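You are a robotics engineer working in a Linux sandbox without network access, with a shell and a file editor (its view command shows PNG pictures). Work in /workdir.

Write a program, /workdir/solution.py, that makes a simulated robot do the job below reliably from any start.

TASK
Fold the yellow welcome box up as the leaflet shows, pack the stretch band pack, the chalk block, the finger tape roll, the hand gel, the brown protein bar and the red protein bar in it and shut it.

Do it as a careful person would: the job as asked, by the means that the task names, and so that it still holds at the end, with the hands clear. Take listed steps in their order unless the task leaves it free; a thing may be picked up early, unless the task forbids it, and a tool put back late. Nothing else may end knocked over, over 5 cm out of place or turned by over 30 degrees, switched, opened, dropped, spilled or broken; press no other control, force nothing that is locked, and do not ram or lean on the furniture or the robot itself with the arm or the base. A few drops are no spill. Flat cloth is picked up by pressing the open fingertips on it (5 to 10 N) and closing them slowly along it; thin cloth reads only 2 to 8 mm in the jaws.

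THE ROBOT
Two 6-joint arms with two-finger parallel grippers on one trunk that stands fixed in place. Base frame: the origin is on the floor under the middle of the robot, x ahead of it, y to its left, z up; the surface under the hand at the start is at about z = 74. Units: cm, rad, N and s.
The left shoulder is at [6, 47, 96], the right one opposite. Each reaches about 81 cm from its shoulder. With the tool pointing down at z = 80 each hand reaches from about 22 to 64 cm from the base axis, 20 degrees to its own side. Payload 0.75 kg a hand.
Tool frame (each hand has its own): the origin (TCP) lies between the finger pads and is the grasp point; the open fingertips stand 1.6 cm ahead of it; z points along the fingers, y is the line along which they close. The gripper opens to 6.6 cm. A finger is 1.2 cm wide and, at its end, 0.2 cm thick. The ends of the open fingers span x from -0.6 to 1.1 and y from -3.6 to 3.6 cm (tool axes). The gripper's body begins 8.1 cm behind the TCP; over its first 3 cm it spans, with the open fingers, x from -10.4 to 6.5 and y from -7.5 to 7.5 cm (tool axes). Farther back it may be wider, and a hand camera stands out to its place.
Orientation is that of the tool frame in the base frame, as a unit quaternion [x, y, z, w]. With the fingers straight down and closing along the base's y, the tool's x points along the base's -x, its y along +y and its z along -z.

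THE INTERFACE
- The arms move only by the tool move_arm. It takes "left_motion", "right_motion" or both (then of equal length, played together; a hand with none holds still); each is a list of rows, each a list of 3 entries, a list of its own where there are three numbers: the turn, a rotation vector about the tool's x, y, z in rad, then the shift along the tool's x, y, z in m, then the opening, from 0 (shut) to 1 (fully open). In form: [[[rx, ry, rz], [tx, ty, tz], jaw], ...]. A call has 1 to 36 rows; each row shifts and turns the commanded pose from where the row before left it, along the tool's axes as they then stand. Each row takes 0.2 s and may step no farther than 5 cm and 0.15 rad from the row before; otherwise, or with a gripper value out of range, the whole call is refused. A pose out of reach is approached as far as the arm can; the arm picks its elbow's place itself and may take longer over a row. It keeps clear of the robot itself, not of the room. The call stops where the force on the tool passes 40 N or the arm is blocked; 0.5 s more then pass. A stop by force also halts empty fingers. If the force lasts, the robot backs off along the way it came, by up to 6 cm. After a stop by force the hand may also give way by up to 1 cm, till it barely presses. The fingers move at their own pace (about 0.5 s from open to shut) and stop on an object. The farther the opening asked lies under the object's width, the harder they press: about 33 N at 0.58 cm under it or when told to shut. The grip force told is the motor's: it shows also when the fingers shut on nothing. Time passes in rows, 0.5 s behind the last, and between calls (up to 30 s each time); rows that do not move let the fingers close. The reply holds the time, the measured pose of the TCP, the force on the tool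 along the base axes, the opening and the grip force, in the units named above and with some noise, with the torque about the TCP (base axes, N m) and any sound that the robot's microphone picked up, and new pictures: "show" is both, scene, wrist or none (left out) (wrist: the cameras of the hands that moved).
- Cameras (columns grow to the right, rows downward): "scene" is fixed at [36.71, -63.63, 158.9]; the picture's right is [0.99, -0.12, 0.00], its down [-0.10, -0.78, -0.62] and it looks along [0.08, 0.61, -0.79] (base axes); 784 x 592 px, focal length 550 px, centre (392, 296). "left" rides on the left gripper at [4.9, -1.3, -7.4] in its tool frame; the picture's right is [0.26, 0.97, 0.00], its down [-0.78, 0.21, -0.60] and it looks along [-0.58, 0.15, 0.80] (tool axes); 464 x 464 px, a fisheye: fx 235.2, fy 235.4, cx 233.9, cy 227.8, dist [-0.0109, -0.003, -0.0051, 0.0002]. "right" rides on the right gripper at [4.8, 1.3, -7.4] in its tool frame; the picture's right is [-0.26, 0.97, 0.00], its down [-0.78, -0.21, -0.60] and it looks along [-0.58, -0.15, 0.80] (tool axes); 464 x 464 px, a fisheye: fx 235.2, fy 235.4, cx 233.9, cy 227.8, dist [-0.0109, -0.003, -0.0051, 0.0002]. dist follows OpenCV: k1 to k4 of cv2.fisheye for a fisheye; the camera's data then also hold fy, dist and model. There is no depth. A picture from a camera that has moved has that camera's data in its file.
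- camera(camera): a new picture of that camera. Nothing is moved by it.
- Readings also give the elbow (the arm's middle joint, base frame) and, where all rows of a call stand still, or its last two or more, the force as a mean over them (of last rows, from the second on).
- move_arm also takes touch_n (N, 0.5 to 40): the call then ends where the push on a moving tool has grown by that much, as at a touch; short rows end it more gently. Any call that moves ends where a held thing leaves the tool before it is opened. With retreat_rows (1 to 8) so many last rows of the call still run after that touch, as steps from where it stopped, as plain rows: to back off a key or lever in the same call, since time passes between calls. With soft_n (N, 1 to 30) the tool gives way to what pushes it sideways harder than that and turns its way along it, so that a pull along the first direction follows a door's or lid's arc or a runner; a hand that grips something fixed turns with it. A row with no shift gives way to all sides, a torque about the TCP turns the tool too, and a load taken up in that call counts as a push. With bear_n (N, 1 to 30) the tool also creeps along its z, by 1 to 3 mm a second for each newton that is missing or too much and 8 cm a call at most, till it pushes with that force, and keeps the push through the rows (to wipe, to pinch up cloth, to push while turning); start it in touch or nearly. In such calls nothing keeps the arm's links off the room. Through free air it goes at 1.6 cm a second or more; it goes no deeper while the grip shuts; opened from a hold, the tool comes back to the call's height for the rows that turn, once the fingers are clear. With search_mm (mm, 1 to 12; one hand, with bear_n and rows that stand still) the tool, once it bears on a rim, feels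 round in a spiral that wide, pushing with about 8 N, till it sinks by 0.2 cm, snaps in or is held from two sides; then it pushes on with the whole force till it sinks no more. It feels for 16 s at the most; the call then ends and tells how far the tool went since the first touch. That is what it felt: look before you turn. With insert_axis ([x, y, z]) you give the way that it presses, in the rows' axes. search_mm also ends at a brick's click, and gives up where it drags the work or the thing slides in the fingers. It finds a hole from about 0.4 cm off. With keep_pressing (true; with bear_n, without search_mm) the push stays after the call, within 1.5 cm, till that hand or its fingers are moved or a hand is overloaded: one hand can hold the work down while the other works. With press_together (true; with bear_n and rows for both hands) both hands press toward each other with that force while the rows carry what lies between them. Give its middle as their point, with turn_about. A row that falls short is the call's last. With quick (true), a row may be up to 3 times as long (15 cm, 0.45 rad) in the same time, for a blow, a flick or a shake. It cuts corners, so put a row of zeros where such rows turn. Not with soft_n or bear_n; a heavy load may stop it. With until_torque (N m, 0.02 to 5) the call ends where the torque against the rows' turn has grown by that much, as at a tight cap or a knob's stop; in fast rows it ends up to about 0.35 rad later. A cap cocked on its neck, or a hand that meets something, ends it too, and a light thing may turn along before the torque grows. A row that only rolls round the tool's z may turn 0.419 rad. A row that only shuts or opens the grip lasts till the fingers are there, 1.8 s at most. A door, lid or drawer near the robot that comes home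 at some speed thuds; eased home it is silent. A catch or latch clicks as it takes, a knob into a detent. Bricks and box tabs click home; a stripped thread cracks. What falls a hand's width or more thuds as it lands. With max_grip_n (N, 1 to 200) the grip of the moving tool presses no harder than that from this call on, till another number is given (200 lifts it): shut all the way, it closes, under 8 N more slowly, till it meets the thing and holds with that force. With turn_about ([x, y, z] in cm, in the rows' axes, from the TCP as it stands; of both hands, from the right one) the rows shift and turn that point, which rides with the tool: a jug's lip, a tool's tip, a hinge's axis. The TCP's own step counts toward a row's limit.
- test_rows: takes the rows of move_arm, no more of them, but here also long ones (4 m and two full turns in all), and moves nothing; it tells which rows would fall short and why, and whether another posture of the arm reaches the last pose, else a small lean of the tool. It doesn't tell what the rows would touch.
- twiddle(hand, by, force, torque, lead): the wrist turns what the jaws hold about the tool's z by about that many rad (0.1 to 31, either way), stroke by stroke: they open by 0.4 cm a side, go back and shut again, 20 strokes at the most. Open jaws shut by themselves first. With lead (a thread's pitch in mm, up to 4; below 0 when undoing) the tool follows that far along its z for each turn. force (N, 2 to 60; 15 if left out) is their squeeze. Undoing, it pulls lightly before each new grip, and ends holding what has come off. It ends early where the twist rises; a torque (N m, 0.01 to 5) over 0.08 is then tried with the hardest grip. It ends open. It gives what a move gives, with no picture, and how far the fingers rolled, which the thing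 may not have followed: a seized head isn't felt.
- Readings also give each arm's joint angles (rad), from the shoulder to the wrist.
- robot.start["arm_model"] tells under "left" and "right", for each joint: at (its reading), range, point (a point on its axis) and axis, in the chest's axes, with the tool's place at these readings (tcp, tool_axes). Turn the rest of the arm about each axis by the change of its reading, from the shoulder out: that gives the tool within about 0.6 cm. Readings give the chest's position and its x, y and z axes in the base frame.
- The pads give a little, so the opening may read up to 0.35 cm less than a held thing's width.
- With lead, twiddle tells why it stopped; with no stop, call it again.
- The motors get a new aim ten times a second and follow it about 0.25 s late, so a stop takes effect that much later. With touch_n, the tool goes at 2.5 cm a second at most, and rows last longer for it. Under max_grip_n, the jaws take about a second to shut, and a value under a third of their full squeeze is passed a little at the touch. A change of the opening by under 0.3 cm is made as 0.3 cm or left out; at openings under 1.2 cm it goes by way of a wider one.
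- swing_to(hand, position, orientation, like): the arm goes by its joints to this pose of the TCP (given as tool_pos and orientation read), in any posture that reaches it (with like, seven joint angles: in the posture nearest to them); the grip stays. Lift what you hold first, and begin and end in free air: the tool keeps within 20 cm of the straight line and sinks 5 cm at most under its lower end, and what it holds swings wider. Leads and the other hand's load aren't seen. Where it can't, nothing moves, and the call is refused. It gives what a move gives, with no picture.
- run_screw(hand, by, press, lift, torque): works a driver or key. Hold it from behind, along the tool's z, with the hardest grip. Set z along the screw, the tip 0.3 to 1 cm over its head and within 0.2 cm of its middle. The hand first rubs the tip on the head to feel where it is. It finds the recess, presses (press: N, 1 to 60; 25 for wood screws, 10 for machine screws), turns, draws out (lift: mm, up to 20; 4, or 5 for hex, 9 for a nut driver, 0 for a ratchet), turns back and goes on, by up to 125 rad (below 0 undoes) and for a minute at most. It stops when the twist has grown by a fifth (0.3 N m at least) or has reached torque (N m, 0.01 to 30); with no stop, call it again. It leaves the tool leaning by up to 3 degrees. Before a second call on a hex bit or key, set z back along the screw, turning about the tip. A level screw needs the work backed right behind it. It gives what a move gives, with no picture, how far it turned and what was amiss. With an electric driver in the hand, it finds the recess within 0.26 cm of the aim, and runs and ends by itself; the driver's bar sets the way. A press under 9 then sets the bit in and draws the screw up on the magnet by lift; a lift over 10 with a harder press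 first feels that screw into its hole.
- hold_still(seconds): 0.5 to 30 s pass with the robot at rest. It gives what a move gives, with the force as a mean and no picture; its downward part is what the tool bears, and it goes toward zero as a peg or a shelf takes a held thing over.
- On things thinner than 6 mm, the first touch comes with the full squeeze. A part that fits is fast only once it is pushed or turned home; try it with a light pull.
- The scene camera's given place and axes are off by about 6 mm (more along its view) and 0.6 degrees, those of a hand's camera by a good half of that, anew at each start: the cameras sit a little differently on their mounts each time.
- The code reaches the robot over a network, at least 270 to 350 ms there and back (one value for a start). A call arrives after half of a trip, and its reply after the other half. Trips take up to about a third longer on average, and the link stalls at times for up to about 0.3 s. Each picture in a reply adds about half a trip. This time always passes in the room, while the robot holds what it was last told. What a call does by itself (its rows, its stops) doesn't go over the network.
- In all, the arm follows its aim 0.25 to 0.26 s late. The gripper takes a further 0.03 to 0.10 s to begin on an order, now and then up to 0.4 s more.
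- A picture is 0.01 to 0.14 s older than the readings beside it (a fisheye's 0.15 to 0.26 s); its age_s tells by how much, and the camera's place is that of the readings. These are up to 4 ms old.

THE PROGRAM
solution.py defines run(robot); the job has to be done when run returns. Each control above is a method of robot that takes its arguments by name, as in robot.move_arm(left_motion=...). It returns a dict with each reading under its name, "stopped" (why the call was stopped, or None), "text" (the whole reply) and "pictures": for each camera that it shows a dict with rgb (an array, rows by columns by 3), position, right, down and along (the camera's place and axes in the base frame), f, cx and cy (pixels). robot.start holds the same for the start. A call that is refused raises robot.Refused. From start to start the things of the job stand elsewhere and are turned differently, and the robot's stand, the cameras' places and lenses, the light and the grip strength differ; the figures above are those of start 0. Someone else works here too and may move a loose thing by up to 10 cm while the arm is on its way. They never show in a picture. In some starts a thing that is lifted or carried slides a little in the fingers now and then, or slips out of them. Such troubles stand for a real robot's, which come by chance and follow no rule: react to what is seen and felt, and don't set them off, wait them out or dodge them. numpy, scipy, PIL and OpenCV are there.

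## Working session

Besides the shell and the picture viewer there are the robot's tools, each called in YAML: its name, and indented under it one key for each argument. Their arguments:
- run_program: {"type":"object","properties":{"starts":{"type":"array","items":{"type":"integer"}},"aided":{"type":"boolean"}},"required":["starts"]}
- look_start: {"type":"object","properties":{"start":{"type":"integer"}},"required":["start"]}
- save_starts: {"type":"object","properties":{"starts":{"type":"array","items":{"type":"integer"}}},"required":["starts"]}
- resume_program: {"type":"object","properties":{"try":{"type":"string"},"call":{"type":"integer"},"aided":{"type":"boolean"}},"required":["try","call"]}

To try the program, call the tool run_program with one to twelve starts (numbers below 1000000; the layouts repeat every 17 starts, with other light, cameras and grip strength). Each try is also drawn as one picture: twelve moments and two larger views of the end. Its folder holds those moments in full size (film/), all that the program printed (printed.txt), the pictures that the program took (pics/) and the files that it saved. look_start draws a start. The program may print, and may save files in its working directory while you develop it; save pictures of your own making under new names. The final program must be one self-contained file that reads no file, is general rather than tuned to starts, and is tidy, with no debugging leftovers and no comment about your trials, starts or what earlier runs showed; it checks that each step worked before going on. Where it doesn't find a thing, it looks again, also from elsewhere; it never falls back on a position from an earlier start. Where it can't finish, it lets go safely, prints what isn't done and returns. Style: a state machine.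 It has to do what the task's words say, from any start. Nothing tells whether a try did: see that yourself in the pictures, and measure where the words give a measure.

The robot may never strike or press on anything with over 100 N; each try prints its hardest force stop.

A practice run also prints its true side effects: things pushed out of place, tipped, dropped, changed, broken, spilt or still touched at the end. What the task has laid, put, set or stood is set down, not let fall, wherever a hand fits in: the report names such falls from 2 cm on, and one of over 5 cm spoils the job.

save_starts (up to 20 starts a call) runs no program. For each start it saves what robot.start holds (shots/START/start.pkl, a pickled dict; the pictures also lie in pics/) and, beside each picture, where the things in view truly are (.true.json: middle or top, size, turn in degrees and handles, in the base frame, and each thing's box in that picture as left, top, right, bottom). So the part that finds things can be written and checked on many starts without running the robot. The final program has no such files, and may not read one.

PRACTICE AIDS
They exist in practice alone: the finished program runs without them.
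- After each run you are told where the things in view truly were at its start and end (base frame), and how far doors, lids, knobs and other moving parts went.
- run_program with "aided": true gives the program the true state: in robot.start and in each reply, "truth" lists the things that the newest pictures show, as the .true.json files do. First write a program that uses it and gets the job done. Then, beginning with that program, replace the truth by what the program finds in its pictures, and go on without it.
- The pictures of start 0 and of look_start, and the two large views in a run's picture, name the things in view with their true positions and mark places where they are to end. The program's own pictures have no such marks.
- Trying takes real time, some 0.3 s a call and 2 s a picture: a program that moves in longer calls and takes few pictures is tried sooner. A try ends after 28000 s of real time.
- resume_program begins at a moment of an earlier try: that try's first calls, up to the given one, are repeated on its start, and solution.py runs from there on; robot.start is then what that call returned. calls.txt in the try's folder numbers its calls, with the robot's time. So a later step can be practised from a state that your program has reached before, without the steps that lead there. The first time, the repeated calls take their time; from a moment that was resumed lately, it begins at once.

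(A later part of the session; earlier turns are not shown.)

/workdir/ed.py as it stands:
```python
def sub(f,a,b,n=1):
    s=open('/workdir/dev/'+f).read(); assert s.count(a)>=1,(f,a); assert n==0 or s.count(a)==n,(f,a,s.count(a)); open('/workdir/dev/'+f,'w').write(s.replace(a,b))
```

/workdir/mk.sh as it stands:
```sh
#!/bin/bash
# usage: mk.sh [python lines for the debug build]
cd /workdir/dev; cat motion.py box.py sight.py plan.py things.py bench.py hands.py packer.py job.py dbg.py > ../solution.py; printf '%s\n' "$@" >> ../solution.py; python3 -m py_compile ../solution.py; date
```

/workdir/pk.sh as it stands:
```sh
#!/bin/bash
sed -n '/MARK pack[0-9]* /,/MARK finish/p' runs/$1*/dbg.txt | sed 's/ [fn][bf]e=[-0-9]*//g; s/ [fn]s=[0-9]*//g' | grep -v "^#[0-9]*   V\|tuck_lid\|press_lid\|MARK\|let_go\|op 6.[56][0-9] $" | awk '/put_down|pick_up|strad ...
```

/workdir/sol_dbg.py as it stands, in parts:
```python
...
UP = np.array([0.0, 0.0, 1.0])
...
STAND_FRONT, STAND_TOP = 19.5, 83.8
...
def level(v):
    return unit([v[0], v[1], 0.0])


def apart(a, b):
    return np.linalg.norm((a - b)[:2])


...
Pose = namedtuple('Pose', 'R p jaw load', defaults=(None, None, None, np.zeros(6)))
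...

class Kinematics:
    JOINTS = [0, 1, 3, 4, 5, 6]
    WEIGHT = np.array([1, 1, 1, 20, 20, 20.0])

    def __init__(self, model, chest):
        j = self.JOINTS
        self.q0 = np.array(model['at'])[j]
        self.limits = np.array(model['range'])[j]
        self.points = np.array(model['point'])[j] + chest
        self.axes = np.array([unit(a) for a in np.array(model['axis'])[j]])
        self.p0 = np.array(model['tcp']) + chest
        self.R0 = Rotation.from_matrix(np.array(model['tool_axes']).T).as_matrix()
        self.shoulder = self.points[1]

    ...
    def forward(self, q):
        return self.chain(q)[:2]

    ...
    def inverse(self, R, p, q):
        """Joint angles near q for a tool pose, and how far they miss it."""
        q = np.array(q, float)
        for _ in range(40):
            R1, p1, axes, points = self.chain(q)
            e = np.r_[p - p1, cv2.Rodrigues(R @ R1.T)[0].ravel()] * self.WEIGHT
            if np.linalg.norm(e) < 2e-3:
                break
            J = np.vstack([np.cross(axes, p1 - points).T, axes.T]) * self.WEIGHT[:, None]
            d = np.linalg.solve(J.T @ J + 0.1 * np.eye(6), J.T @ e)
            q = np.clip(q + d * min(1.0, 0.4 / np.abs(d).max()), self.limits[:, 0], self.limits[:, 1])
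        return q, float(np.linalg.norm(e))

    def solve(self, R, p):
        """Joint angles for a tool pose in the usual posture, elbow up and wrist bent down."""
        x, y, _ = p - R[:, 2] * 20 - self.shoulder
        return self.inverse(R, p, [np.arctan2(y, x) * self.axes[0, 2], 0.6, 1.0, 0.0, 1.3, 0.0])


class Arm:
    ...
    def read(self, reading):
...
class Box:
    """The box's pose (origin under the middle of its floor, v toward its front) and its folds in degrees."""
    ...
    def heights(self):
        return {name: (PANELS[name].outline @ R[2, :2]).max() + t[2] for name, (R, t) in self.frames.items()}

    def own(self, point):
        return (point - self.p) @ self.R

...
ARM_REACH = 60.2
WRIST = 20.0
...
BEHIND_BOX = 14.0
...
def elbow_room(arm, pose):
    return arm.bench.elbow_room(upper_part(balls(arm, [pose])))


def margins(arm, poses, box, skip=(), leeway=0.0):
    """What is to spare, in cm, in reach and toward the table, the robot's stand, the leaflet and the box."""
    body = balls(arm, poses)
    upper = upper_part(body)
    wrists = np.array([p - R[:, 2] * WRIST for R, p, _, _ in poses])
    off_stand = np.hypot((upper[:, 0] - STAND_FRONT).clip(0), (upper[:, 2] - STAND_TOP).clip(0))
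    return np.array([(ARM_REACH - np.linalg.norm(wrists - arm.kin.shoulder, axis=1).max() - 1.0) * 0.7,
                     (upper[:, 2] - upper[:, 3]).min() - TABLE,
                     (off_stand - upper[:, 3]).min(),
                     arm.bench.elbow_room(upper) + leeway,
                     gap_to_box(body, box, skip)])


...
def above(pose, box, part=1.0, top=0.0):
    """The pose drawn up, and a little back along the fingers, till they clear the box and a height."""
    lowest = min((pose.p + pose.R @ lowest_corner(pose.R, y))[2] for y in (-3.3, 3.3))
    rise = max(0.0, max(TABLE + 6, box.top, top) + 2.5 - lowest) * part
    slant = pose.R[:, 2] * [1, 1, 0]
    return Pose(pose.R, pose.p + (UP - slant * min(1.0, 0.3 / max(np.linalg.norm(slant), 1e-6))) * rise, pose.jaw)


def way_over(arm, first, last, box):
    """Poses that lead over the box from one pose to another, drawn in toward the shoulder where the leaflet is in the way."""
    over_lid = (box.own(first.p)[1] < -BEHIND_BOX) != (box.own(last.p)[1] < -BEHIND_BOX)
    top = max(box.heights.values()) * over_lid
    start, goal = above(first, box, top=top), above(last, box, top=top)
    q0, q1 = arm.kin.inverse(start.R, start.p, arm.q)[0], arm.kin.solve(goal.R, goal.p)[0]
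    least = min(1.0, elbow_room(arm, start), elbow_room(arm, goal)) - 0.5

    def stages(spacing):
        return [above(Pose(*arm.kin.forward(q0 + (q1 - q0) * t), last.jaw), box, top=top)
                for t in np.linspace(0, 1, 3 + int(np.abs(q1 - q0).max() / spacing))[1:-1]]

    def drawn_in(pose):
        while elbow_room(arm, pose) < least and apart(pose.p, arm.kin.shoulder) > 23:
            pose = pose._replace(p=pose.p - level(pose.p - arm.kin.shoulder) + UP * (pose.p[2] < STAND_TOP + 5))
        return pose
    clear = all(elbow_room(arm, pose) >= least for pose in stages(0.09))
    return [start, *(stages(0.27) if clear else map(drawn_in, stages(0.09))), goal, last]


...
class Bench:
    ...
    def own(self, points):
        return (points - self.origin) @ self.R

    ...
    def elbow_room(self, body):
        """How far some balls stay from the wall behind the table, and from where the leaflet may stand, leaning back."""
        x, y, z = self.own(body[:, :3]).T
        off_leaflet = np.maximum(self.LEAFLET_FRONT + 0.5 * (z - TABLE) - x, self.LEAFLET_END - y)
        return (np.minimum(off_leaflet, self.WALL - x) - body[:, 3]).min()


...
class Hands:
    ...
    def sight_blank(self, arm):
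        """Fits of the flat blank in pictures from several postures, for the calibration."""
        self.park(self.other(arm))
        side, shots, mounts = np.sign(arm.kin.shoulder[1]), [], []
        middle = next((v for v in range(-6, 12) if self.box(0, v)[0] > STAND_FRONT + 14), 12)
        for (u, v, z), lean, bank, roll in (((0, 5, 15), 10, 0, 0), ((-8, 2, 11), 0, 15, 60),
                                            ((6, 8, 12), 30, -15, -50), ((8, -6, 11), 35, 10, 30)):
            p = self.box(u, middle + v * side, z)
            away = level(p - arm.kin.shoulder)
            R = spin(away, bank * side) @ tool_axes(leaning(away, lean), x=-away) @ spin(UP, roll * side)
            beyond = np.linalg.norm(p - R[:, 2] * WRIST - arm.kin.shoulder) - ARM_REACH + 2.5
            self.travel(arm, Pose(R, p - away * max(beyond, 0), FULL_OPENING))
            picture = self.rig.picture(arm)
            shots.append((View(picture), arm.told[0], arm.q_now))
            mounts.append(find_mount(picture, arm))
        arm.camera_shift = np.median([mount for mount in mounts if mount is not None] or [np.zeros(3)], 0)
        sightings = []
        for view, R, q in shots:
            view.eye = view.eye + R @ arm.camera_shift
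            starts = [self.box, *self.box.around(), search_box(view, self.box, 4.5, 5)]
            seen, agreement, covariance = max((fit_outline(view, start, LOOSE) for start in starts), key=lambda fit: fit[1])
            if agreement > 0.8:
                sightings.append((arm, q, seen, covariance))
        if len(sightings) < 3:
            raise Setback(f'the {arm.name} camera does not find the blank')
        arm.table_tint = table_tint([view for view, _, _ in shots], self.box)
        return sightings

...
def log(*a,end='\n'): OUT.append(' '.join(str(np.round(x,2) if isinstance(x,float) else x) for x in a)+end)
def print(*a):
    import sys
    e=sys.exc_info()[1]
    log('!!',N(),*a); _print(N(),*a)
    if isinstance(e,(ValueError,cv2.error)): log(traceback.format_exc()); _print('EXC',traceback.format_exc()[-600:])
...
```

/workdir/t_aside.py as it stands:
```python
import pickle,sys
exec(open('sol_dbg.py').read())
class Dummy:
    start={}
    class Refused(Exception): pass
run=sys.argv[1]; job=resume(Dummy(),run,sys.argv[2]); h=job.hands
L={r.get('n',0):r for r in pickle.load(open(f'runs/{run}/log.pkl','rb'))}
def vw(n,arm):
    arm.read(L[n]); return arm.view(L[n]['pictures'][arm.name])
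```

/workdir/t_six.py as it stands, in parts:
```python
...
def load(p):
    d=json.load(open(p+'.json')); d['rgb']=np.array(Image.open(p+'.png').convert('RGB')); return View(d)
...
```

```bash
cd /workdir && cat > t_path.py <<'P'
import pickle,sys,numpy as np
from scipy.spatial.transform import Rotation
np.set_printoptions(precision=2,suppress=True,linewidth=200)
run,a,b=sys.argv[1],int(sys.argv[2]),int(sys.argv[3]); arm=sys.argv[4] if len(sys.argv)>4 else 'right'
L={r.get('n',0):r for r in pickle.load(open(f'runs/{run}/log.pkl','rb'))}
for n in range(a,b+1):
    r=L[n]; R=Rotation.from_quat(r[arm+'_orientation']).as_matrix()
    print(n,r['time_s'],np.array(r[arm+'_tool_pos']),'z',R[:,2],'x',R[:,0],'q',np.delete(r[arm+'_joint angles'],2),'F',r[arm+'_wrist_force'],'aim',r['aim'][arm][1],r['aim'][arm][0][:,2])
P
python3 t_path.py 125_start40 611 617; python3 t_path.py 125_start57 634 638; python3 t_path.py 125_start23 652 663
```

```text
611 1440.6 [ 29.18 -64.3   76.28] z [ 0.13 -0.13 -0.98] x [-0.71  0.68 -0.18] q [-0.62  0.26  2.48 -0.1   0.23  0.23] F [-2.4, 1.2, 2.6] aim [ 28.79 -64.45  76.3 ] [ 0.12 -0.12 -0.98]
612 1443.2 [ 29.2  -64.43  76.23] z [ 0.14 -0.13 -0.98] x [-0.71  0.68 -0.19] q [-0.63  0.26  2.48 -0.11  0.22  0.25] F [-0.5, 0.0, 2.4] aim [ 28.79 -64.45  76.3 ] [ 0.12 -0.12 -0.98]
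613 1451.3 [36.36 -3.8  90.6 ] z [-0.09 -0.3  -0.95] x [ 0.01  0.95 -0.3 ] q [ 0.99  1.05  0.39 -0.09  2.    2.56] F [-1.8, -1.5, 0.2] aim [37.56 -4.14 84.24] [-0.02 -0.17 -0.98]
614 1452.5 [37.23 -4.69 89.46] z [-0.08 -0.33 -0.94] x [-0.04  0.94 -0.33] q [ 0.98  1.06  0.43 -0.13  1.98  2.49] F [8.0, 12.4, -0.9] aim [37.56 -4.14 84.24] [-0.02 -0.17 -0.98]
615 1454.1 [37.25 -4.72 89.53] z [-0.08 -0.33 -0.94] x [-0.04  0.94 -0.33] q [ 0.98  1.05  0.43 -0.13  1.98  2.49] F [7.1, 11.8, -1.6] aim [37.56 -4.14 84.24] [-0.02 -0.17 -0.98]
616 1455.3 [37.26 -4.72 89.55] z [-0.08 -0.33 -0.94] x [-0.04  0.94 -0.33] q [ 0.98  1.05  0.43 -0.13  1.98  2.49] F [7.9, 10.7, -0.9] aim [37.56 -4.14 84.24] [-0.02 -0.17 -0.98]
617 1456.4 [37.08 -4.88 90.06] z [-0.1  -0.35 -0.93] x [-0.05  0.94 -0.35] q [ 0.98  1.1   0.33 -0.13  2.06  2.48] F [-5.1, -7.5, 0.1] aim [37.56 -4.14 84.24] [-0.02 -0.17 -0.98]
634 1542.0 [37.12 -3.09 84.44] z [-0.   -0.16 -0.99] x [ 0.02  0.99 -0.16] q [ 0.98  0.89  0.89 -0.08  1.5   2.59] F [0.7, 0.7, -1.3] aim [37.78 -3.99 84.24] [-0.01 -0.17 -0.98]
635 1544.7 [37.13 -3.07 84.51] z [-0.   -0.16 -0.99] x [ 0.02  0.99 -0.16] q [ 0.99  0.89  0.89 -0.08  1.5   2.59] F [0.9, 1.8, -1.0] aim [37.78 -3.99 84.24] [-0.01 -0.17 -0.98]
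636 1552.9 [ 57.67 -42.01  99.67] z [-0.14 -0.86 -0.49] x [ 0.02 -0.5   0.87] q [ 0.39  1.05  0.4  -1.04  2.1  -1.5 ] F [-7.8, -3.5, -0.2] aim [ 33.  -38.3  94. ] [ 0. -0. -1.]
637 1554.8 [ 57.21 -44.81 102.5 ] z [-0.2  -0.93 -0.31] x [ 0.34 -0.36  0.87] q [ 0.36  1.06  0.41 -1.26  2.14 -1.91] F [8.5, 4.0, -0.8] aim [ 33.  -38.3  94. ] [ 0. -0. -1.]
638 1556.5 [ 57.22 -44.81 102.26] z [-0.19 -0.93 -0.31] x [ 0.35 -0.36  0.87] q [ 0.36  1.06  0.42 -1.26  2.14 -1.91] F [10.4, 3.8, 0.1] aim [ 33.  -38.3  94. ] [ 0. -0. -1.]
652 1568.9 [ 29.24 -64.87  76.52] z [ 0.14 -0.14 -0.98] x [-0.72  0.67 -0.2 ] q [-0.64  0.25  2.47 -0.12  0.22  0.22] F [-0.8, -0.8, 1.6] aim [ 28.71 -64.72  76.3 ] [ 0.12 -0.12 -0.98]
653 1577.0 [36.74 -2.55 93.  ] z [-0.04 -0.21 -0.98] x [ 0.01  0.98 -0.21] q [ 0.99  1.    0.39 -0.09  1.95  2.56] F [2.5, 3.5, 1.4] aim [37.57 -3.96 84.24] [-0.01 -0.17 -0.98]
654 1578.7 [37.61 -4.59 90.98] z [-0.07 -0.32 -0.95] x [-0.06  0.95 -0.31] q [ 0.98  1.08  0.32 -0.13  2.05  2.46] F [-4.9, -6.6, -1.3] aim [37.57 -3.96 84.24] [-0.01 -0.17 -0.98]
655 1580.4 [37.63 -4.57 90.95] z [-0.07 -0.32 -0.95] x [-0.06  0.95 -0.31] q [ 0.98  1.09  0.31 -0.13  2.05  2.46] F [-4.2, -6.8, -0.1] aim [37.57 -3.96 84.24] [-0.01 -0.17 -0.98]
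656 1581.7 [37.64 -4.58 90.95] z [-0.07 -0.32 -0.95] x [-0.06  0.95 -0.31] q [ 0.98  1.09  0.31 -0.13  2.05  2.46] F [-4.7, -6.0, 0.0] aim [37.57 -3.96 84.24] [-0.01 -0.17 -0.98]
657 1582.8 [37.58 -4.86 89.43] z [-0.08 -0.34 -0.94] x [-0.06  0.94 -0.34] q [ 0.98  1.09  0.36 -0.14  2.02  2.45] F [0.6, 0.8, -1.8] aim [37.57 -3.96 84.24] [-0.01 -0.17 -0.98]
658 1589.3 [ 53.84 -65.63 100.51] z [-0.5  -0.67 -0.54] x [-0.59 -0.19  0.78] q [-0.09  0.98  0.46 -0.98  2.1  -0.99] F [-11.4, 2.3, -1.3] aim [ 27.73 -63.75  84.24] [ 0.12 -0.12 -0.98]
659 1591.0 [ 53.95 -65.55 100.51] z [-0.5  -0.67 -0.55] x [-0.6  -0.19  0.78] q [-0.09  0.99  0.44 -0.98  2.1  -0.99] F [-14.6, 1.9, -1.2] aim [ 53.49 -65.91 100.48] [-0.52 -0.67 -0.54]
660 1592.2 [ 53.95 -65.55 100.51] z [-0.5  -0.67 -0.55] x [-0.6  -0.19  0.78] q [-0.09  0.99  0.44 -0.98  2.1  -0.99] F [-13.0, 2.5, -1.7] aim [ 53.49 -65.91 100.48] [-0.52 -0.67 -0.54]
661 1593.5 [ 53.99 -65.47 101.02] z [-0.51 -0.67 -0.54] x [-0.58 -0.2   0.79] q [-0.09  1.04  0.33 -1.01  2.15 -1.08] F [-9.8, 1.5, -1.0] aim [ 53.49 -65.91 100.48] [-0.52 -0.67 -0.54]
662 1596.2 [ 51.46 -68.6   98.31] z [-0.36 -0.61 -0.71] x [-0.75 -0.25  0.61] q [-0.18  0.69  0.97 -0.74  1.76 -0.7 ] F [-5.0, 3.2, 0.4] aim [ 27.73 -63.75  84.24] [ 0.12 -0.12 -0.98]
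663 1597.8 [ 51.44 -68.64  98.33] z [-0.36 -0.61 -0.7 ] x [-0.75 -0.25  0.61] q [-0.18  0.69  0.98 -0.74  1.76 -0.7 ] F [-0.6, 2.9, 1.5] aim [ 51.08 -68.94  98.31] [-0.38 -0.6  -0.7 ]
```

```bash
cd /workdir && grep MARK runs/125_start57/dbg.txt | tail -9; grep MARK runs/125_start40/dbg.txt | tail -9; cat > t_way.py <<'P'
import sys
run,markname,n0,n1=sys.argv[1],sys.argv[2],int(sys.argv[3]),int(sys.argv[4])
sys.argv=['',run,markname]; exec(open('t_aside.py').read())
arm=h.right; r=L[n0]; arm.read(r); arm.aim=r['aim']['right']; arm.q=arm.kin.inverse(*arm.aim,arm.q_now)[0]; arm.command=arm.told; arm.jaw=6.6
h.box=Box(*r['box'])
goal=Pose(*L[n1]['aim']['right'],6.6)
way=way_over(arm,Pose(*arm.aim,arm.jaw),goal,h.box)
q=arm.q
for pose in way:
    rows=arm.rows([pose],3.5,0.14); R,p=arm.kin.forward(arm.q)
    print(len(rows),pose.p,pose.R[:,2],'q',arm.q,'miss %.1f'%np.linalg.norm(p-pose.p),'room %.1f'%elbow_room(arm,pose),'wrist %.1f'%np.linalg.norm(pose.p-pose.R[:,2]*20-arm.kin.shoulder))
print(arm.kin.limits)
P
python3 t_way.py 125_start57 pack5 635 636
```

```text
== MARK pack2 #556 t=1375
== MARK pack3 #578 t=1424
== MARK pack4 #600 t=1474
== MARK pack5 #622 t=1522
== MARK pack6 #645 t=1569
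== MARK pack7 #669 t=1611
== MARK pack8 #689 t=1649
== MARK shut_lid #689 t=1649
== MARK finish #709 t=1711
== MARK pack2 #552 t=1320
== MARK pack3 #575 t=1366
== MARK pack4 #599 t=1418
== MARK pack5 #628 t=1480
== MARK pack6 #650 t=1520
== MARK pack7 #673 t=1563
== MARK pack8 #693 t=1598
== MARK shut_lid #693 t=1598
== MARK finish #713 t=1655
#622 5 [37.95 -1.85 96.57] [-0.01 -0.17 -0.98] q [ 0.99  0.92  0.43 -0.09  1.93  2.61] miss 1.6 room 39.0 wrist 61.7
#622 2 [39.75 -4.87 97.63] [-0.02 -0.16 -0.99] q [ 0.92  1.03  0.16 -0.09  2.08  2.35] miss 0.0 room 36.6 wrist 60.6
#622 2 [41.79 -7.42 98.91] [-0.02 -0.14 -0.99] q [ 0.86  1.1   0.03 -0.09  2.19  2.1 ] miss 1.6 room 33.3 wrist 60.2
#622 3 [ 43.27 -10.42  99.96] [-0.03 -0.13 -0.99] q [ 0.8   1.22  0.03 -0.1   2.2   1.81] miss 8.9 room 29.7 wrist 59.4
#622 2 [ 44.14 -13.77 100.73] [-0.03 -0.11 -0.99] q [ 0.74  1.22  0.03 -0.12  2.2   1.52] miss 9.9 room 26.5 wrist 57.9
#622 3 [ 44.37 -17.37 101.19] [-0.03 -0.09 -1.  ] q [ 0.67  1.22  0.03 -0.18  2.2   1.14] miss 11.0 room 23.8 wrist 56.0
#622 4 [ 43.95 -21.1  101.32] [-0.03 -0.08 -1.  ] q [ 0.6   1.22  0.03 -0.34  2.2   0.57] miss 12.6 room 21.4 wrist 53.6
#622 4 [ 42.89 -24.87 101.1 ] [-0.03 -0.06 -1.  ] q [ 0.53  1.22  0.03 -0.55  2.2  -0.1 ] miss 14.8 room 19.7 wrist 50.7
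#622 4 [ 41.22 -28.57 100.51] [-0.02 -0.04 -1.  ] q [ 0.47  1.22  0.03 -0.76  2.2  -0.68] miss 17.2 room 18.5 wrist 47.4
#622 4 [ 38.97 -32.09  99.54] [-0.02 -0.03 -1.  ] q [ 0.42  1.22  0.03 -0.96  2.2  -1.2 ] miss 19.8 room 17.9 wrist 43.6
#622 4 [ 36.21 -35.36  98.18] [-0.01 -0.01 -1.  ] q [ 0.38  1.22  0.03 -1.16  2.2  -1.67] miss 22.7 room 16.8 wrist 39.4
#622 4 [ 33.   -38.3   96.43] [ 0. -0. -1.] q [ 0.34  1.22  0.03 -1.38  2.2  -2.09] miss 26.1 room 15.6 wrist 34.9
#622 1 [ 33.  -38.3  94. ] [ 0. -0. -1.] q [ 0.35  1.22  0.03 -1.4   2.2  -2.1 ] miss 26.8 room 14.4 wrist 33.6
#622 [[-3.05  3.05]
 [-1.82  1.22]
 [ 0.03  3.11]
 [-3.05  3.05]
 [-1.83  2.2 ]
 [-3.05  3.05]]
```

```bash
cd /workdir && python3 - <<'P'
from ed import sub
sub('motion.py',"""    WEIGHT = np.array([1, 1, 1, 20, 20, 20.0])
""","""    WEIGHT = np.array([1, 1, 1, 20, 20, 20.0])
    LEAST_ELBOW_BEND = 0.2
""")
sub('motion.py',"""        self.limits = np.array(model['range'])[j]
""","""        self.limits = np.array(model['range'])[j]
        self.limits[2, 0] = self.LEAST_ELBOW_BEND
""")
P
./mk.sh; cp solution.py sol_dbg.py; sed -i 's/^arm=h.right;/arm=h.right; arm.kin.limits[2,0]=0.2;/' t_way.py; python3 t_way.py 125_start57 pack5 635 636;  python3 t_way.py 125_start40 pack4 612 613
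python3 - <<'P'
import pickle,glob,numpy as np
for d in sorted(glob.glob('/workdir/runs/12[35]_*')):
    L=pickle.load(open(d+'/log.pkl','rb'))
    e=np.array([[r[a+'_joint angles'][3] for a in('left','right')] for r in L]); w=np.array([[r[a+'_joint angles'][5] for a in('left','right')] for r in L])
    print(d[-13:],e.min(0),(e<0.4).sum(0),w.min(0))
P
```

```text
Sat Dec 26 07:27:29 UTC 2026
#622 6 [37.95 -1.85 96.57] [-0.01 -0.17 -0.98] q [ 0.99  1.18  0.2  -0.11  2.2   2.58] miss 8.1 room 39.0 wrist 61.7
#622 3 [38.75 -5.74 97.31] [-0.17 -0.36 -0.92] q [ 0.93  1.22  0.2  -0.13  2.2   2.28] miss 10.0 room 36.1 wrist 63.5
#622 2 [40.57 -8.58 97.41] [-0.17 -0.32 -0.93] q [ 0.87  1.16  0.2  -0.11  2.2   2.07] miss 6.9 room 33.0 wrist 62.0
#622 2 [ 41.83 -11.81  97.41] [-0.17 -0.28 -0.95] q [ 0.8   0.89  0.47 -0.08  2.09  1.86] miss 0.0 room 28.6 wrist 60.0
#622 2 [ 42.49 -15.31  97.33] [-0.16 -0.23 -0.96] q [ 0.74  0.7   0.83 -0.07  1.89  1.64] miss 0.0 room 24.8 wrist 57.6
#622 2 [ 42.61 -18.9   97.38] [-0.15 -0.19 -0.97] q [ 0.68  0.56  1.07 -0.06  1.76  1.4 ] miss 0.0 room 21.7 wrist 54.9
#622 2 [ 42.31 -22.37  98.16] [-0.13 -0.15 -0.98] q [ 0.62  0.43  1.24 -0.05  1.67  1.17] miss 0.0 room 19.7 wrist 52.5
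#622 2 [ 41.43 -25.86  98.59] [-0.11 -0.12 -0.99] q [ 0.56  0.31  1.41 -0.04  1.58  0.94] miss 0.0 room 18.3 wrist 49.7
#622 2 [ 40.   -29.28  98.65] [-0.09 -0.08 -0.99] q [ 0.5   0.18  1.59 -0.03  1.49  0.7 ] miss 0.0 room 17.5 wrist 46.5
#622 2 [ 38.08 -32.55  98.32] [-0.06 -0.05 -1.  ] q [ 0.43  0.06  1.76 -0.02  1.4   0.47] miss 0.0 room 17.3 wrist 43.0
#622 2 [ 35.72 -35.57  97.59] [-0.03 -0.02 -1.  ] q [ 0.37 -0.07  1.94 -0.01  1.31  0.23] miss 0.0 room 16.7 wrist 39.1
#622 2 [ 33.   -38.3   96.43] [ 0. -0. -1.] q [ 0.31 -0.19  2.11  0.    1.22 -0.  ] miss 0.0 room 15.6 wrist 34.9
#622 1 [ 33.  -38.3  94. ] [ 0. -0. -1.] q [ 0.31 -0.16  2.16  0.    1.14 -0.  ] miss 0.0 room 14.4 wrist 33.6
#622 [[-3.05  3.05]
 [-1.82  1.22]
 [ 0.2   3.11]
 [-3.05  3.05]
 [-1.83  2.2 ]
 [-3.05  3.05]]
#599 6 [ 26.33 -61.95  96.54] [ 0.12 -0.12 -0.98] q [-0.61 -0.41  2.31 -0.04  1.07  0.2 ] miss 0.0 room 7.2 wrist 29.8
#599 1 [ 28.36 -61.58  97.34] [ 0.11 -0.11 -0.99] q [-0.55 -0.36  2.24 -0.04  1.11  0.28] miss 0.0 room 5.7 wrist 31.7
#599 1 [ 30.41 -61.02  98.05] [ 0.1  -0.09 -0.99] q [-0.49 -0.3   2.16 -0.04  1.15  0.37] miss 0.0 room 4.1 wrist 33.7
#599 1 [ 32.46 -60.28  98.68] [ 0.08 -0.08 -0.99] q [-0.44 -0.24  2.08 -0.04  1.19  0.46] miss 0.0 room 2.4 wrist 35.5
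#599 1 [ 34.5  -59.34  99.23] [ 0.06 -0.07 -1.  ] q [-0.38 -0.19  2.01 -0.05  1.23  0.54] miss 0.0 room 1.0 wrist 37.4
#599 1 [ 35.56 -57.87  99.69] [ 0.05 -0.06 -1.  ] q [-0.32 -0.16  1.97 -0.05  1.27  0.63] miss 0.0 room 1.3 wrist 38.3
#599 1 [ 37.49 -56.59 100.06] [ 0.03 -0.06 -1.  ] q [-0.27 -0.11  1.89 -0.05  1.31  0.71] miss 0.0 room 0.8 wrist 40.0
#599 1 [ 38.37 -54.89 100.35] [ 0.01 -0.06 -1.  ] q [-0.21 -0.08  1.86 -0.05  1.34  0.8 ] miss 0.0 room 1.3 wrist 40.9
#599 1 [ 40.11 -53.3  100.56] [-0.01 -0.05 -1.  ] q [-0.15 -0.03  1.79 -0.06  1.38  0.89] miss 0.0 room 1.2 wrist 42.4
#599 1 [ 41.74 -51.53 100.68] [-0.03 -0.06 -1.  ] q [-0.09  0.03  1.71 -0.06  1.42  0.97] miss 0.0 room 1.2 wrist 44.0
#599 1 [ 44.23 -49.66 100.72] [-0.04 -0.06 -1.  ] q [-0.04  0.12  1.6  -0.06  1.46  1.06] miss 0.0 room 0.8 wrist 46.3
#599 1 [ 46.57 -47.52 100.68] [-0.06 -0.06 -1.  ] q [ 0.02  0.21  1.48 -0.06  1.51  1.14] miss 0.0 room 0.6 wrist 48.5
#599 1 [ 47.74 -45.17 100.55] [-0.08 -0.07 -0.99] q [ 0.07  0.26  1.41 -0.06  1.56  1.23] miss 0.0 room 1.3 wrist 49.8
#599 1 [ 48.72 -42.69 100.36] [-0.09 -0.08 -0.99] q [ 0.13  0.32  1.33 -0.07  1.6   1.31] miss 0.0 room 2.3 wrist 51.1
#599 1 [ 49.49 -40.11 100.08] [-0.11 -0.09 -0.99] q [ 0.19  0.38  1.26 -0.07  1.64  1.4 ] miss 0.0 room 3.6 wrist 52.3
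#599 1 [ 50.03 -37.43  99.74] [-0.13 -0.11 -0.99] q [ 0.25  0.43  1.18 -0.07  1.68  1.48] miss 0.0 room 5.0 wrist 53.4
#599 1 [ 50.35 -34.69  99.32] [-0.14 -0.12 -0.98] q [ 0.3   0.49  1.1  -0.07  1.72  1.57] miss 0.0 room 6.7 wrist 54.5
#599 1 [ 50.43 -31.91  98.84] [-0.15 -0.14 -0.98] q [ 0.36  0.55  1.03 -0.08  1.76  1.65] miss 0.0 room 8.6 wrist 55.4
#599 1 [ 50.26 -29.1   98.3 ] [-0.16 -0.16 -0.97] q [ 0.42  0.6   0.95 -0.08  1.8   1.74] miss 0.0 room 10.7 wrist 56.3
#599 1 [ 49.84 -26.3   97.7 ] [-0.17 -0.18 -0.97] q [ 0.47  0.66  0.88 -0.08  1.84  1.82] miss 0.0 room 13.0 wrist 57.1
#599 1 [ 49.2  -23.5   97.18] [-0.18 -0.2  -0.96] q [ 0.53  0.72  0.79 -0.08  1.88  1.91] miss 0.0 room 15.5 wrist 57.9
#599 1 [ 48.42 -20.62  97.21] [-0.18 -0.22 -0.96] q [ 0.59  0.79  0.66 -0.09  1.97  1.99] miss 0.0 room 18.5 wrist 59.0
#599 1 [ 47.4  -17.78  97.22] [-0.18 -0.24 -0.95] q [ 0.65  0.89  0.47 -0.09  2.07  2.07] miss 0.0 room 21.2 wrist 60.0
#599 1 [ 46.12 -15.03  97.23] [-0.19 -0.26 -0.95] q [ 0.7   1.08  0.2  -0.11  2.2   2.14] miss 2.3 room 23.9 wrist 61.0
#599 2 [ 44.6  -12.4   97.22] [-0.18 -0.29 -0.94] q [ 0.76  1.16  0.2  -0.11  2.2   2.22] miss 6.4 room 26.8 wrist 61.8
#599 1 [42.85 -9.9  97.2 ] [-0.18 -0.31 -0.93] q [ 0.82  1.21  0.2  -0.12  2.2   2.3 ] miss 9.2 room 29.8 wrist 62.6
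#599 1 [40.88 -7.56 97.16] [-0.18 -0.34 -0.92] q [ 0.88  1.22  0.2  -0.13  2.2   2.37] miss 9.8 room 32.8 wrist 63.2
#599 1 [38.71 -5.4  97.11] [-0.17 -0.36 -0.92] q [ 0.94  1.22  0.2  -0.14  2.2   2.44] miss 9.8 room 35.9 wrist 63.8
#599 2 [37.77 -2.01 96.54] [-0.02 -0.17 -0.98] q [ 0.99  1.17  0.2  -0.1   2.2   2.6 ] miss 7.4 room 38.9 wrist 61.5
#599 5 [37.56 -4.14 84.24] [-0.02 -0.17 -0.98] q [ 0.97  0.88  0.91 -0.08  1.5   2.64] miss 0.0 room 31.4 wrist 56.8
#599 [[-3.05  3.05]
 [-1.82  1.22]
 [ 0.2   3.11]
 [-3.05  3.05]
 [-1.83  2.2 ]
 [-3.05  3.05]]
/123_start180 [0.761 0.719] [0 0] [0.318 0.3  ]
/123_start181 [0.805 0.349] [0 1] [0.236 0.281]
/123_start182 [0.799 0.391] [0 1] [0.222 0.232]
/123_start183 [0.803 0.265] [0 1] [0.211 0.276]
/123_start184 [0.808 0.773] [0 0] [0.257 0.278]
/123_start185 [0.754 0.853] [0 0] [0.237 0.262]
/123_start186 [0.803 0.84 ] [0 0] [0.202 0.344]
/123_start187 [0.801 0.707] [0 0] [0.272 0.262]
s/123_start23 [0.773 0.822] [0 0] [0.246 0.215]
s/123_start40 [0.789 0.831] [0 0] [0.255 0.23 ]
s/123_start57 [0.764 0.864] [0 0] [0.264 0.208]
s/123_start74 [0.654 0.88 ] [0 0] [0.258 0.22 ]
/125_start108 [0.649 0.45 ] [0 0] [0.264 0.204]
/125_start184 [0.761 0.77 ] [0 0] [0.276 0.276]
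/125_start186 [0.764 0.761] [0 0] [0.222 0.288]
s/125_start23 [0.714 0.206] [  0 104] [0.25  0.202]
s/125_start40 [0.728 0.328] [0 2] [0.26  0.206]
s/125_start57 [0.775 0.323] [ 0 53] [0.271 0.209]
s/125_start74 [0.661 0.642] [0 0] [0.257 0.206]
s/125_start91 [0.667 0.326] [ 0 59] [0.265 0.211]
```

```bash
cd /workdir && python3 - <<'P'
from ed import sub
sub('motion.py',"""            d = np.linalg.solve(J.T @ J + 0.1 * np.eye(6), J.T @ e)
            q = np.clip(q + d * min(1.0, 0.4 / np.abs(d).max()), self.limits[:, 0], self.limits[:, 1])
""","""            d = damped_step(J, e)
            at_limit = np.where(d < 0, q <= self.limits[:, 0], q >= self.limits[:, 1])
            if at_limit.any():
                d = damped_step(J * ~at_limit, e)
            q = np.clip(q + d * 0.4 / max(np.abs(d).max(), 0.4), *self.limits.T)
""")
sub('motion.py',"""class Kinematics:""","""def damped_step(J, error):
    return np.linalg.solve(J.T @ J + 0.1 * np.eye(6), J.T @ error)


class Kinematics:""")
sub('plan.py',"""def margins(arm, poses, box, skip=(), leeway=0.0):""","""def reach_left(arm, pose):
    return ARM_REACH - np.linalg.norm(pose.p - pose.R[:, 2] * WRIST - arm.kin.shoulder)


def margins(arm, poses, box, skip=(), leeway=0.0):""")
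sub('plan.py',"""    wrists = np.array([p - R[:, 2] * WRIST for R, p, _, _ in poses])
""","")
sub('plan.py',"""(ARM_REACH - np.linalg.norm(wrists - arm.kin.shoulder, axis=1).max() - 1.0) * 0.7,""","""(min(reach_left(arm, pose) for pose in poses) - 1.0) * 0.7,""")
sub('hands.py',"""            beyond = np.linalg.norm(p - R[:, 2] * WRIST - arm.kin.shoulder) - ARM_REACH + 2.5
""","""            beyond = 2.5 - reach_left(arm, Pose(R, p))
""")
sub('plan.py','''    """Poses that lead over the box from one pose to another, drawn in toward the shoulder where the leaflet is in the way."""
    over_lid = (box.own(first.p)[1] < -BEHIND_BOX) != (box.own(last.p)[1] < -BEHIND_BOX)
    top = max(box.heights.values()) * over_lid
    start, goal = above(first, box, top=top), above(last, box, top=top)
    q0, q1 = arm.kin.inverse(start.R, start.p, arm.q)[0], arm.kin.solve(goal.R, goal.p)[0]
    least = min(1.0, elbow_room(arm, start), elbow_room(arm, goal)) - 0.5

    def stages(spacing):
        return [above(Pose(*arm.kin.forward(q0 + (q1 - q0) * t), last.jaw), box, top=top)
                for t in np.linspace(0, 1, 3 + int(np.abs(q1 - q0).max() / spacing))[1:-1]]

    def drawn_in(pose):
        while elbow_room(arm, pose) < least and apart(pose.p, arm.kin.shoulder) > 23:
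            pose = pose._replace(p=pose.p - level(pose.p - arm.kin.shoulder) + UP * (pose.p[2] < STAND_TOP + 5))
        return pose
    clear''','''    """Poses that lead over the box from one pose to another, drawn in where the reach ends or the leaflet is in the way."""
    over_lid = (box.own(first.p)[1] < -BEHIND_BOX) != (box.own(last.p)[1] < -BEHIND_BOX)
    top = max(box.heights.values()) * over_lid

    def lifted(pose):
        high = above(pose, box, top=top)
        beyond = max(0.0, min(1.5, reach_left(arm, pose)) - reach_left(arm, high))
        return high._replace(p=high.p - level(high.p - arm.kin.shoulder) * beyond)
    start, goal = lifted(first), lifted(last)
    q0, q1 = arm.kin.inverse(start.R, start.p, arm.q)[0], arm.kin.solve(goal.R, goal.p)[0]
    least = min(1.0, elbow_room(arm, start), elbow_room(arm, goal)) - 0.5

    def stages(spacing):
        return [lifted(Pose(*arm.kin.forward(q0 + (q1 - q0) * t), last.jaw))
                for t in np.linspace(0, 1, 3 + int(np.abs(q1 - q0).max() / spacing))[1:-1]]

    def drawn_in(pose):
        while elbow_room(arm, pose) < least and apart(pose.p, arm.kin.shoulder) > 23:
            pose = pose._replace(p=pose.p - level(pose.p - arm.kin.shoulder) + UP * (pose.p[2] < STAND_TOP + 5))
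        return pose
    clear''')
P
./mk.sh; cp solution.py sol_dbg.py; python3 t_way.py 125_start57 pack5 635 636 | head -16;  python3 t_way.py 125_start40 pack4 612 613 | tail -18 | head -12
```

```text
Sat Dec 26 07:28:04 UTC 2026
#622 5 [36.2  -4.33 96.57] [-0.01 -0.17 -0.98] q [ 0.99  0.79  0.67 -0.09  1.83  2.62] miss 0.0 room 38.5 wrist 58.9
#622 2 [37.92 -7.16 97.48] [-0.02 -0.16 -0.99] q [ 0.93  0.7   0.8  -0.08  1.78  2.38] miss 0.0 room 36.2 wrist 57.8
#622 2 [ 39.25 -10.21  98.23] [-0.03 -0.14 -0.99] q [ 0.86  0.61  0.93 -0.07  1.72  2.14] miss 0.0 room 32.7 wrist 56.5
#622 2 [ 40.17 -13.43  98.82] [-0.03 -0.12 -0.99] q [ 0.8   0.52  1.06 -0.06  1.67  1.91] miss 0.0 room 29.2 wrist 55.0
#622 2 [ 40.67 -16.76  99.23] [-0.03 -0.11 -0.99] q [ 0.74  0.43  1.2  -0.06  1.61  1.67] miss 0.0 room 26.1 wrist 53.2
#622 2 [ 40.73 -20.14  99.46] [-0.03 -0.09 -1.  ] q [ 0.68  0.34  1.33 -0.05  1.56  1.43] miss 0.0 room 23.4 wrist 51.2
#622 2 [ 40.38 -23.5   99.48] [-0.03 -0.07 -1.  ] q [ 0.62  0.25  1.46 -0.04  1.5   1.19] miss 0.0 room 21.3 wrist 49.0
#622 2 [ 39.61 -26.8   99.31] [-0.03 -0.06 -1.  ] q [ 0.56  0.17  1.59 -0.03  1.45  0.95] miss 0.0 room 19.7 wrist 46.5
#622 2 [ 38.46 -29.97  98.91] [-0.02 -0.04 -1.  ] q [ 0.5   0.08  1.72 -0.02  1.39  0.71] miss 0.0 room 18.6 wrist 43.9
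#622 2 [ 36.95 -32.98  98.31] [-0.02 -0.03 -1.  ] q [ 0.43 -0.01  1.85 -0.02  1.34  0.48] miss 0.0 room 18.1 wrist 41.1
#622 2 [ 35.12 -35.77  97.48] [-0.01 -0.01 -1.  ] q [ 0.37 -0.1   1.98 -0.01  1.28  0.24] miss 0.0 room 16.9 wrist 38.1
#622 2 [ 33.   -38.3   96.43] [ 0. -0. -1.] q [ 0.31 -0.19  2.11  0.    1.22 -0.  ] miss 0.0 room 15.6 wrist 34.9
#622 1 [ 33.  -38.3  94. ] [ 0. -0. -1.] q [ 0.31 -0.16  2.16  0.    1.14 -0.  ] miss 0.0 room 14.4 wrist 33.6
#622 [[-3.05  3.05]
 [-1.82  1.22]
 [ 0.2   3.11]
#599 2 [ 30.98 -60.31  98.12] [ 0.11 -0.1  -0.99] q [-0.46 -0.3   2.16 -0.04  1.14  0.42] miss 0.0 room 3.5 wrist 33.6
#599 2 [ 35.51 -57.62  99.37] [ 0.09 -0.08 -0.99] q [-0.32 -0.19  2.01 -0.04  1.21  0.64] miss 0.0 room 1.9 wrist 37.2
#599 2 [ 39.68 -53.86 100.29] [ 0.07 -0.06 -1.  ] q [-0.17 -0.09  1.87 -0.05  1.28  0.86] miss 0.0 room 1.8 wrist 40.7
#599 2 [ 43.24 -49.11 100.88] [ 0.05 -0.05 -1.  ] q [-0.03  0.02  1.72 -0.05  1.35  1.09] miss 0.0 room 2.9 wrist 43.9
#599 2 [ 45.94 -43.48 101.13] [ 0.03 -0.05 -1.  ] q [ 0.12  0.13  1.57 -0.06  1.42  1.31] miss 0.0 room 5.1 wrist 46.9
#599 2 [ 47.58 -37.15 101.07] [ 0.01 -0.06 -1.  ] q [ 0.26  0.24  1.42 -0.06  1.49  1.53] miss 0.0 room 8.5 wrist 49.6
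#599 2 [ 47.99 -30.36 100.7 ] [-0.01 -0.08 -1.  ] q [ 0.41  0.35  1.27 -0.07  1.56  1.75] miss 0.0 room 13.2 wrist 52.1
#599 3 [ 47.06 -23.39 100.04] [-0.02 -0.1  -1.  ] q [ 0.55  0.46  1.12 -0.07  1.62  1.97] miss 0.0 room 19.0 wrist 54.2
#599 3 [ 44.75 -16.52  99.11] [-0.02 -0.12 -0.99] q [ 0.7   0.57  0.97 -0.08  1.69  2.19] miss 0.0 room 25.3 wrist 56.1
#599 3 [ 41.07 -10.07  97.93] [-0.02 -0.14 -0.99] q [ 0.84  0.68  0.83 -0.08  1.76  2.41] miss 0.0 room 31.7 wrist 57.6
#599 3 [36.14 -4.32 96.54] [-0.02 -0.17 -0.98] q [ 0.99  0.79  0.68 -0.08  1.83  2.64] miss 0.0 room 38.4 wrist 58.9
#599 4 [37.56 -4.14 84.24] [-0.02 -0.17 -0.98] q [ 0.97  0.88  0.91 -0.08  1.5   2.64] miss 0.0 room 31.4 wrist 56.8
```

```bash
cd /workdir && for r in 23 91; do echo == $r; grep -B9 -A3 'STOP.*40 N' runs/125_start$r/dbg.txt | cut -c1-190 | sed 's/ [fn][bf]e=[-0-9]*//g; s/ [fn]s=[0-9]*//g'; done | head -60; grep -B8 'arm is stretched' runs/125_start23/dbg.txt | cut -c1-190 | sed 's/ [fn][bf]e=[-0-9]*//g; s/ [fn]s=[0-9]*//g'
```

```text
== 23
#464 haul r d [-0.06  0.19  0.02] F [ 7.  4. -4.] op 0.20 
#465 haul r d [-0.22  0.11 -0.  ] F [ 4.  2. -4.] op 3.40 
#468   V [ 53.55 -16.61] -105.0 q 1.0 {} T 53.4 -16.2 -104/0 front=90 inner=99 rim=80
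#468   choose set_to_work [-1.8, 10, 0, 1, 10, 34, -30, 0] [3.18 1.86] 0.6s
#471 set_to_work l d [0.06 0.06 0.05] F [ 5. -6. 17.] op 0.00 
#472 set_to_work l d [0.04 0.06 0.05] F [  7. -11.  24.] op 0.00 
#473   V [ 53.23 -16.72] -104.9 q 0.99 {} T 53.4 -16.2 -104/0 tuck=66
#474 start_flap r d [0.12 0.12 0.33] F [-3. -3.  1.] op 6.60 
#476 start_flap r d [-0.22 -0.08 -0.05] F [ 1. -2. 17.] op 6.60 
!! #477 STOP stopped in row 3 (right hand): the force on the tool passed its limit at 40 N (the readings are from after the stop); the commande
#477 start_flap r d [0. 0. 0.] F [2. 2. 4.] op 6.60 
!! #477 crease_lid_flaps: an arm was stopped
#484   V [ 53.2  -16.71] -104.9 q 0.99 0.99 {'far wing': 0} T 53.4 -16.2 -104/0 tuck=66
== MARK crease_lid_flaps3 #484 t=1157
#484   choose set_to_work [-1.8, 10, 0, 1, 10, 34, -30, 0] [3.18 1.92] 0.6s
#487 set_to_work l d [-0.08 -0.11  0.08] F [ 4. -5. 17.] op 0.00 
#488 set_to_work l d [-0.1  -0.1   0.07] F [  5. -10.  25.] op 0.00 
#489   V [ 53.22 -16.74] -104.9 q 0.97 {} T 53.4 -16.2 -104/0 tuck=66
#490 start_flap r d [0.06 0.2  0.41] F [-3. -2.  2.] op 6.60 
#492 start_flap r d [-0.18 -0.16 -0.03] F [-3. -2. 18.] op 6.60 
!! #493 STOP stopped in row 3 (right hand): the force on the tool passed its limit at 40 N (the readings are from after the stop); the commande
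#493 start_flap r d [0. 0. 0.] F [ 2. -1.  4.] op 6.60 
!! #493 crease_lid_flaps: an arm was stopped
#500   V [ 53.2  -16.71] -104.9 q 0.98 0.99 {'far wing': 0} T 53.4 -16.2 -104/0 tuck=66
== 91
#421 haul l d [-0.1   0.06 -0.21] F [-7.  8.  2.] op 3.38 
#424   V [45.   -2.57] -30.2 q 0.87 {} T 44.8 -2.6 -29/0 front=90 inner=94 rim=85
#424   choose set_to_work [1, 10, 0, 1, 14, 40, 0, 0] [0.79 0.72] 1.1s
#427 set_to_work l d [-0.57 -0.22  0.15] F [ 2. -5. 22.] op 0.00 
#428 set_to_work l d [-0.59 -0.21  0.15] F [  6. -19.  28.] op 0.00 
#429   V [45.05 -2.88] -29.7 q 1.0 {} T 44.8 -2.6 -29/0
#430 start_flap r d [ 0.07 -0.02 -0.  ] F [-1. -1.  2.] op 6.56 
#431 start_flap r d [0.1  0.04 0.12] F [-2. -3. 13.] op 6.59 
#432 start_flap r d [-0.32 -0.9  -0.05] F [-13. -20.  22.] op 6.59 
!! #433 STOP stopped in row 6 (right hand): the force on the tool passed its limit at 40 N (the readings are from after the stop); the commande
#433 start_flap r d [0. 0. 0.] F [-0. -0.  4.] op 6.56 l d [0. 0. 0.] F [ 0. -1.  0.] op 0.00 
!! #433 crease_lid_flaps: an arm was stopped
#439   V [45.14 -2.93] -30.0 q 0.96 0.98 {'tuck': 0} T 44.8 -2.5 -29/0
#796 put_down l d [ 0.28 -0.14  0.29] F [-4.  5.  2.] op 3.78 
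#797 put_down l d [0.18 0.13 0.06] F [  9. -11.  -3.] op 6.58 
#798   P red pr True off [0.1 0.6 3.5] yaw 90.0 tilt 0
== MARK pack10 #798 t=1844
== MARK shut_lid #798 t=1844
#800   V [37.95 -2.45] -5.9 q 0.92 0.93 {'back': 36} T 38.0 -2.4 -5/0 back=38 front=90 inner=99 rim=80
#802   V [37.25 -2.12] -5.3 q 0.91 {} T 38.0 -2.4 -5/0 front=90 inner=99 rim=80
#803 tuck_lid_in l d [0.16 0.1  0.04] F [-4.  3.  2.] op 6.58 
!! #804  reach, approached as far as the arm can: row 27 (row 27: the arm is stretched; short by 1.3 cm and 0.105 rad)
```

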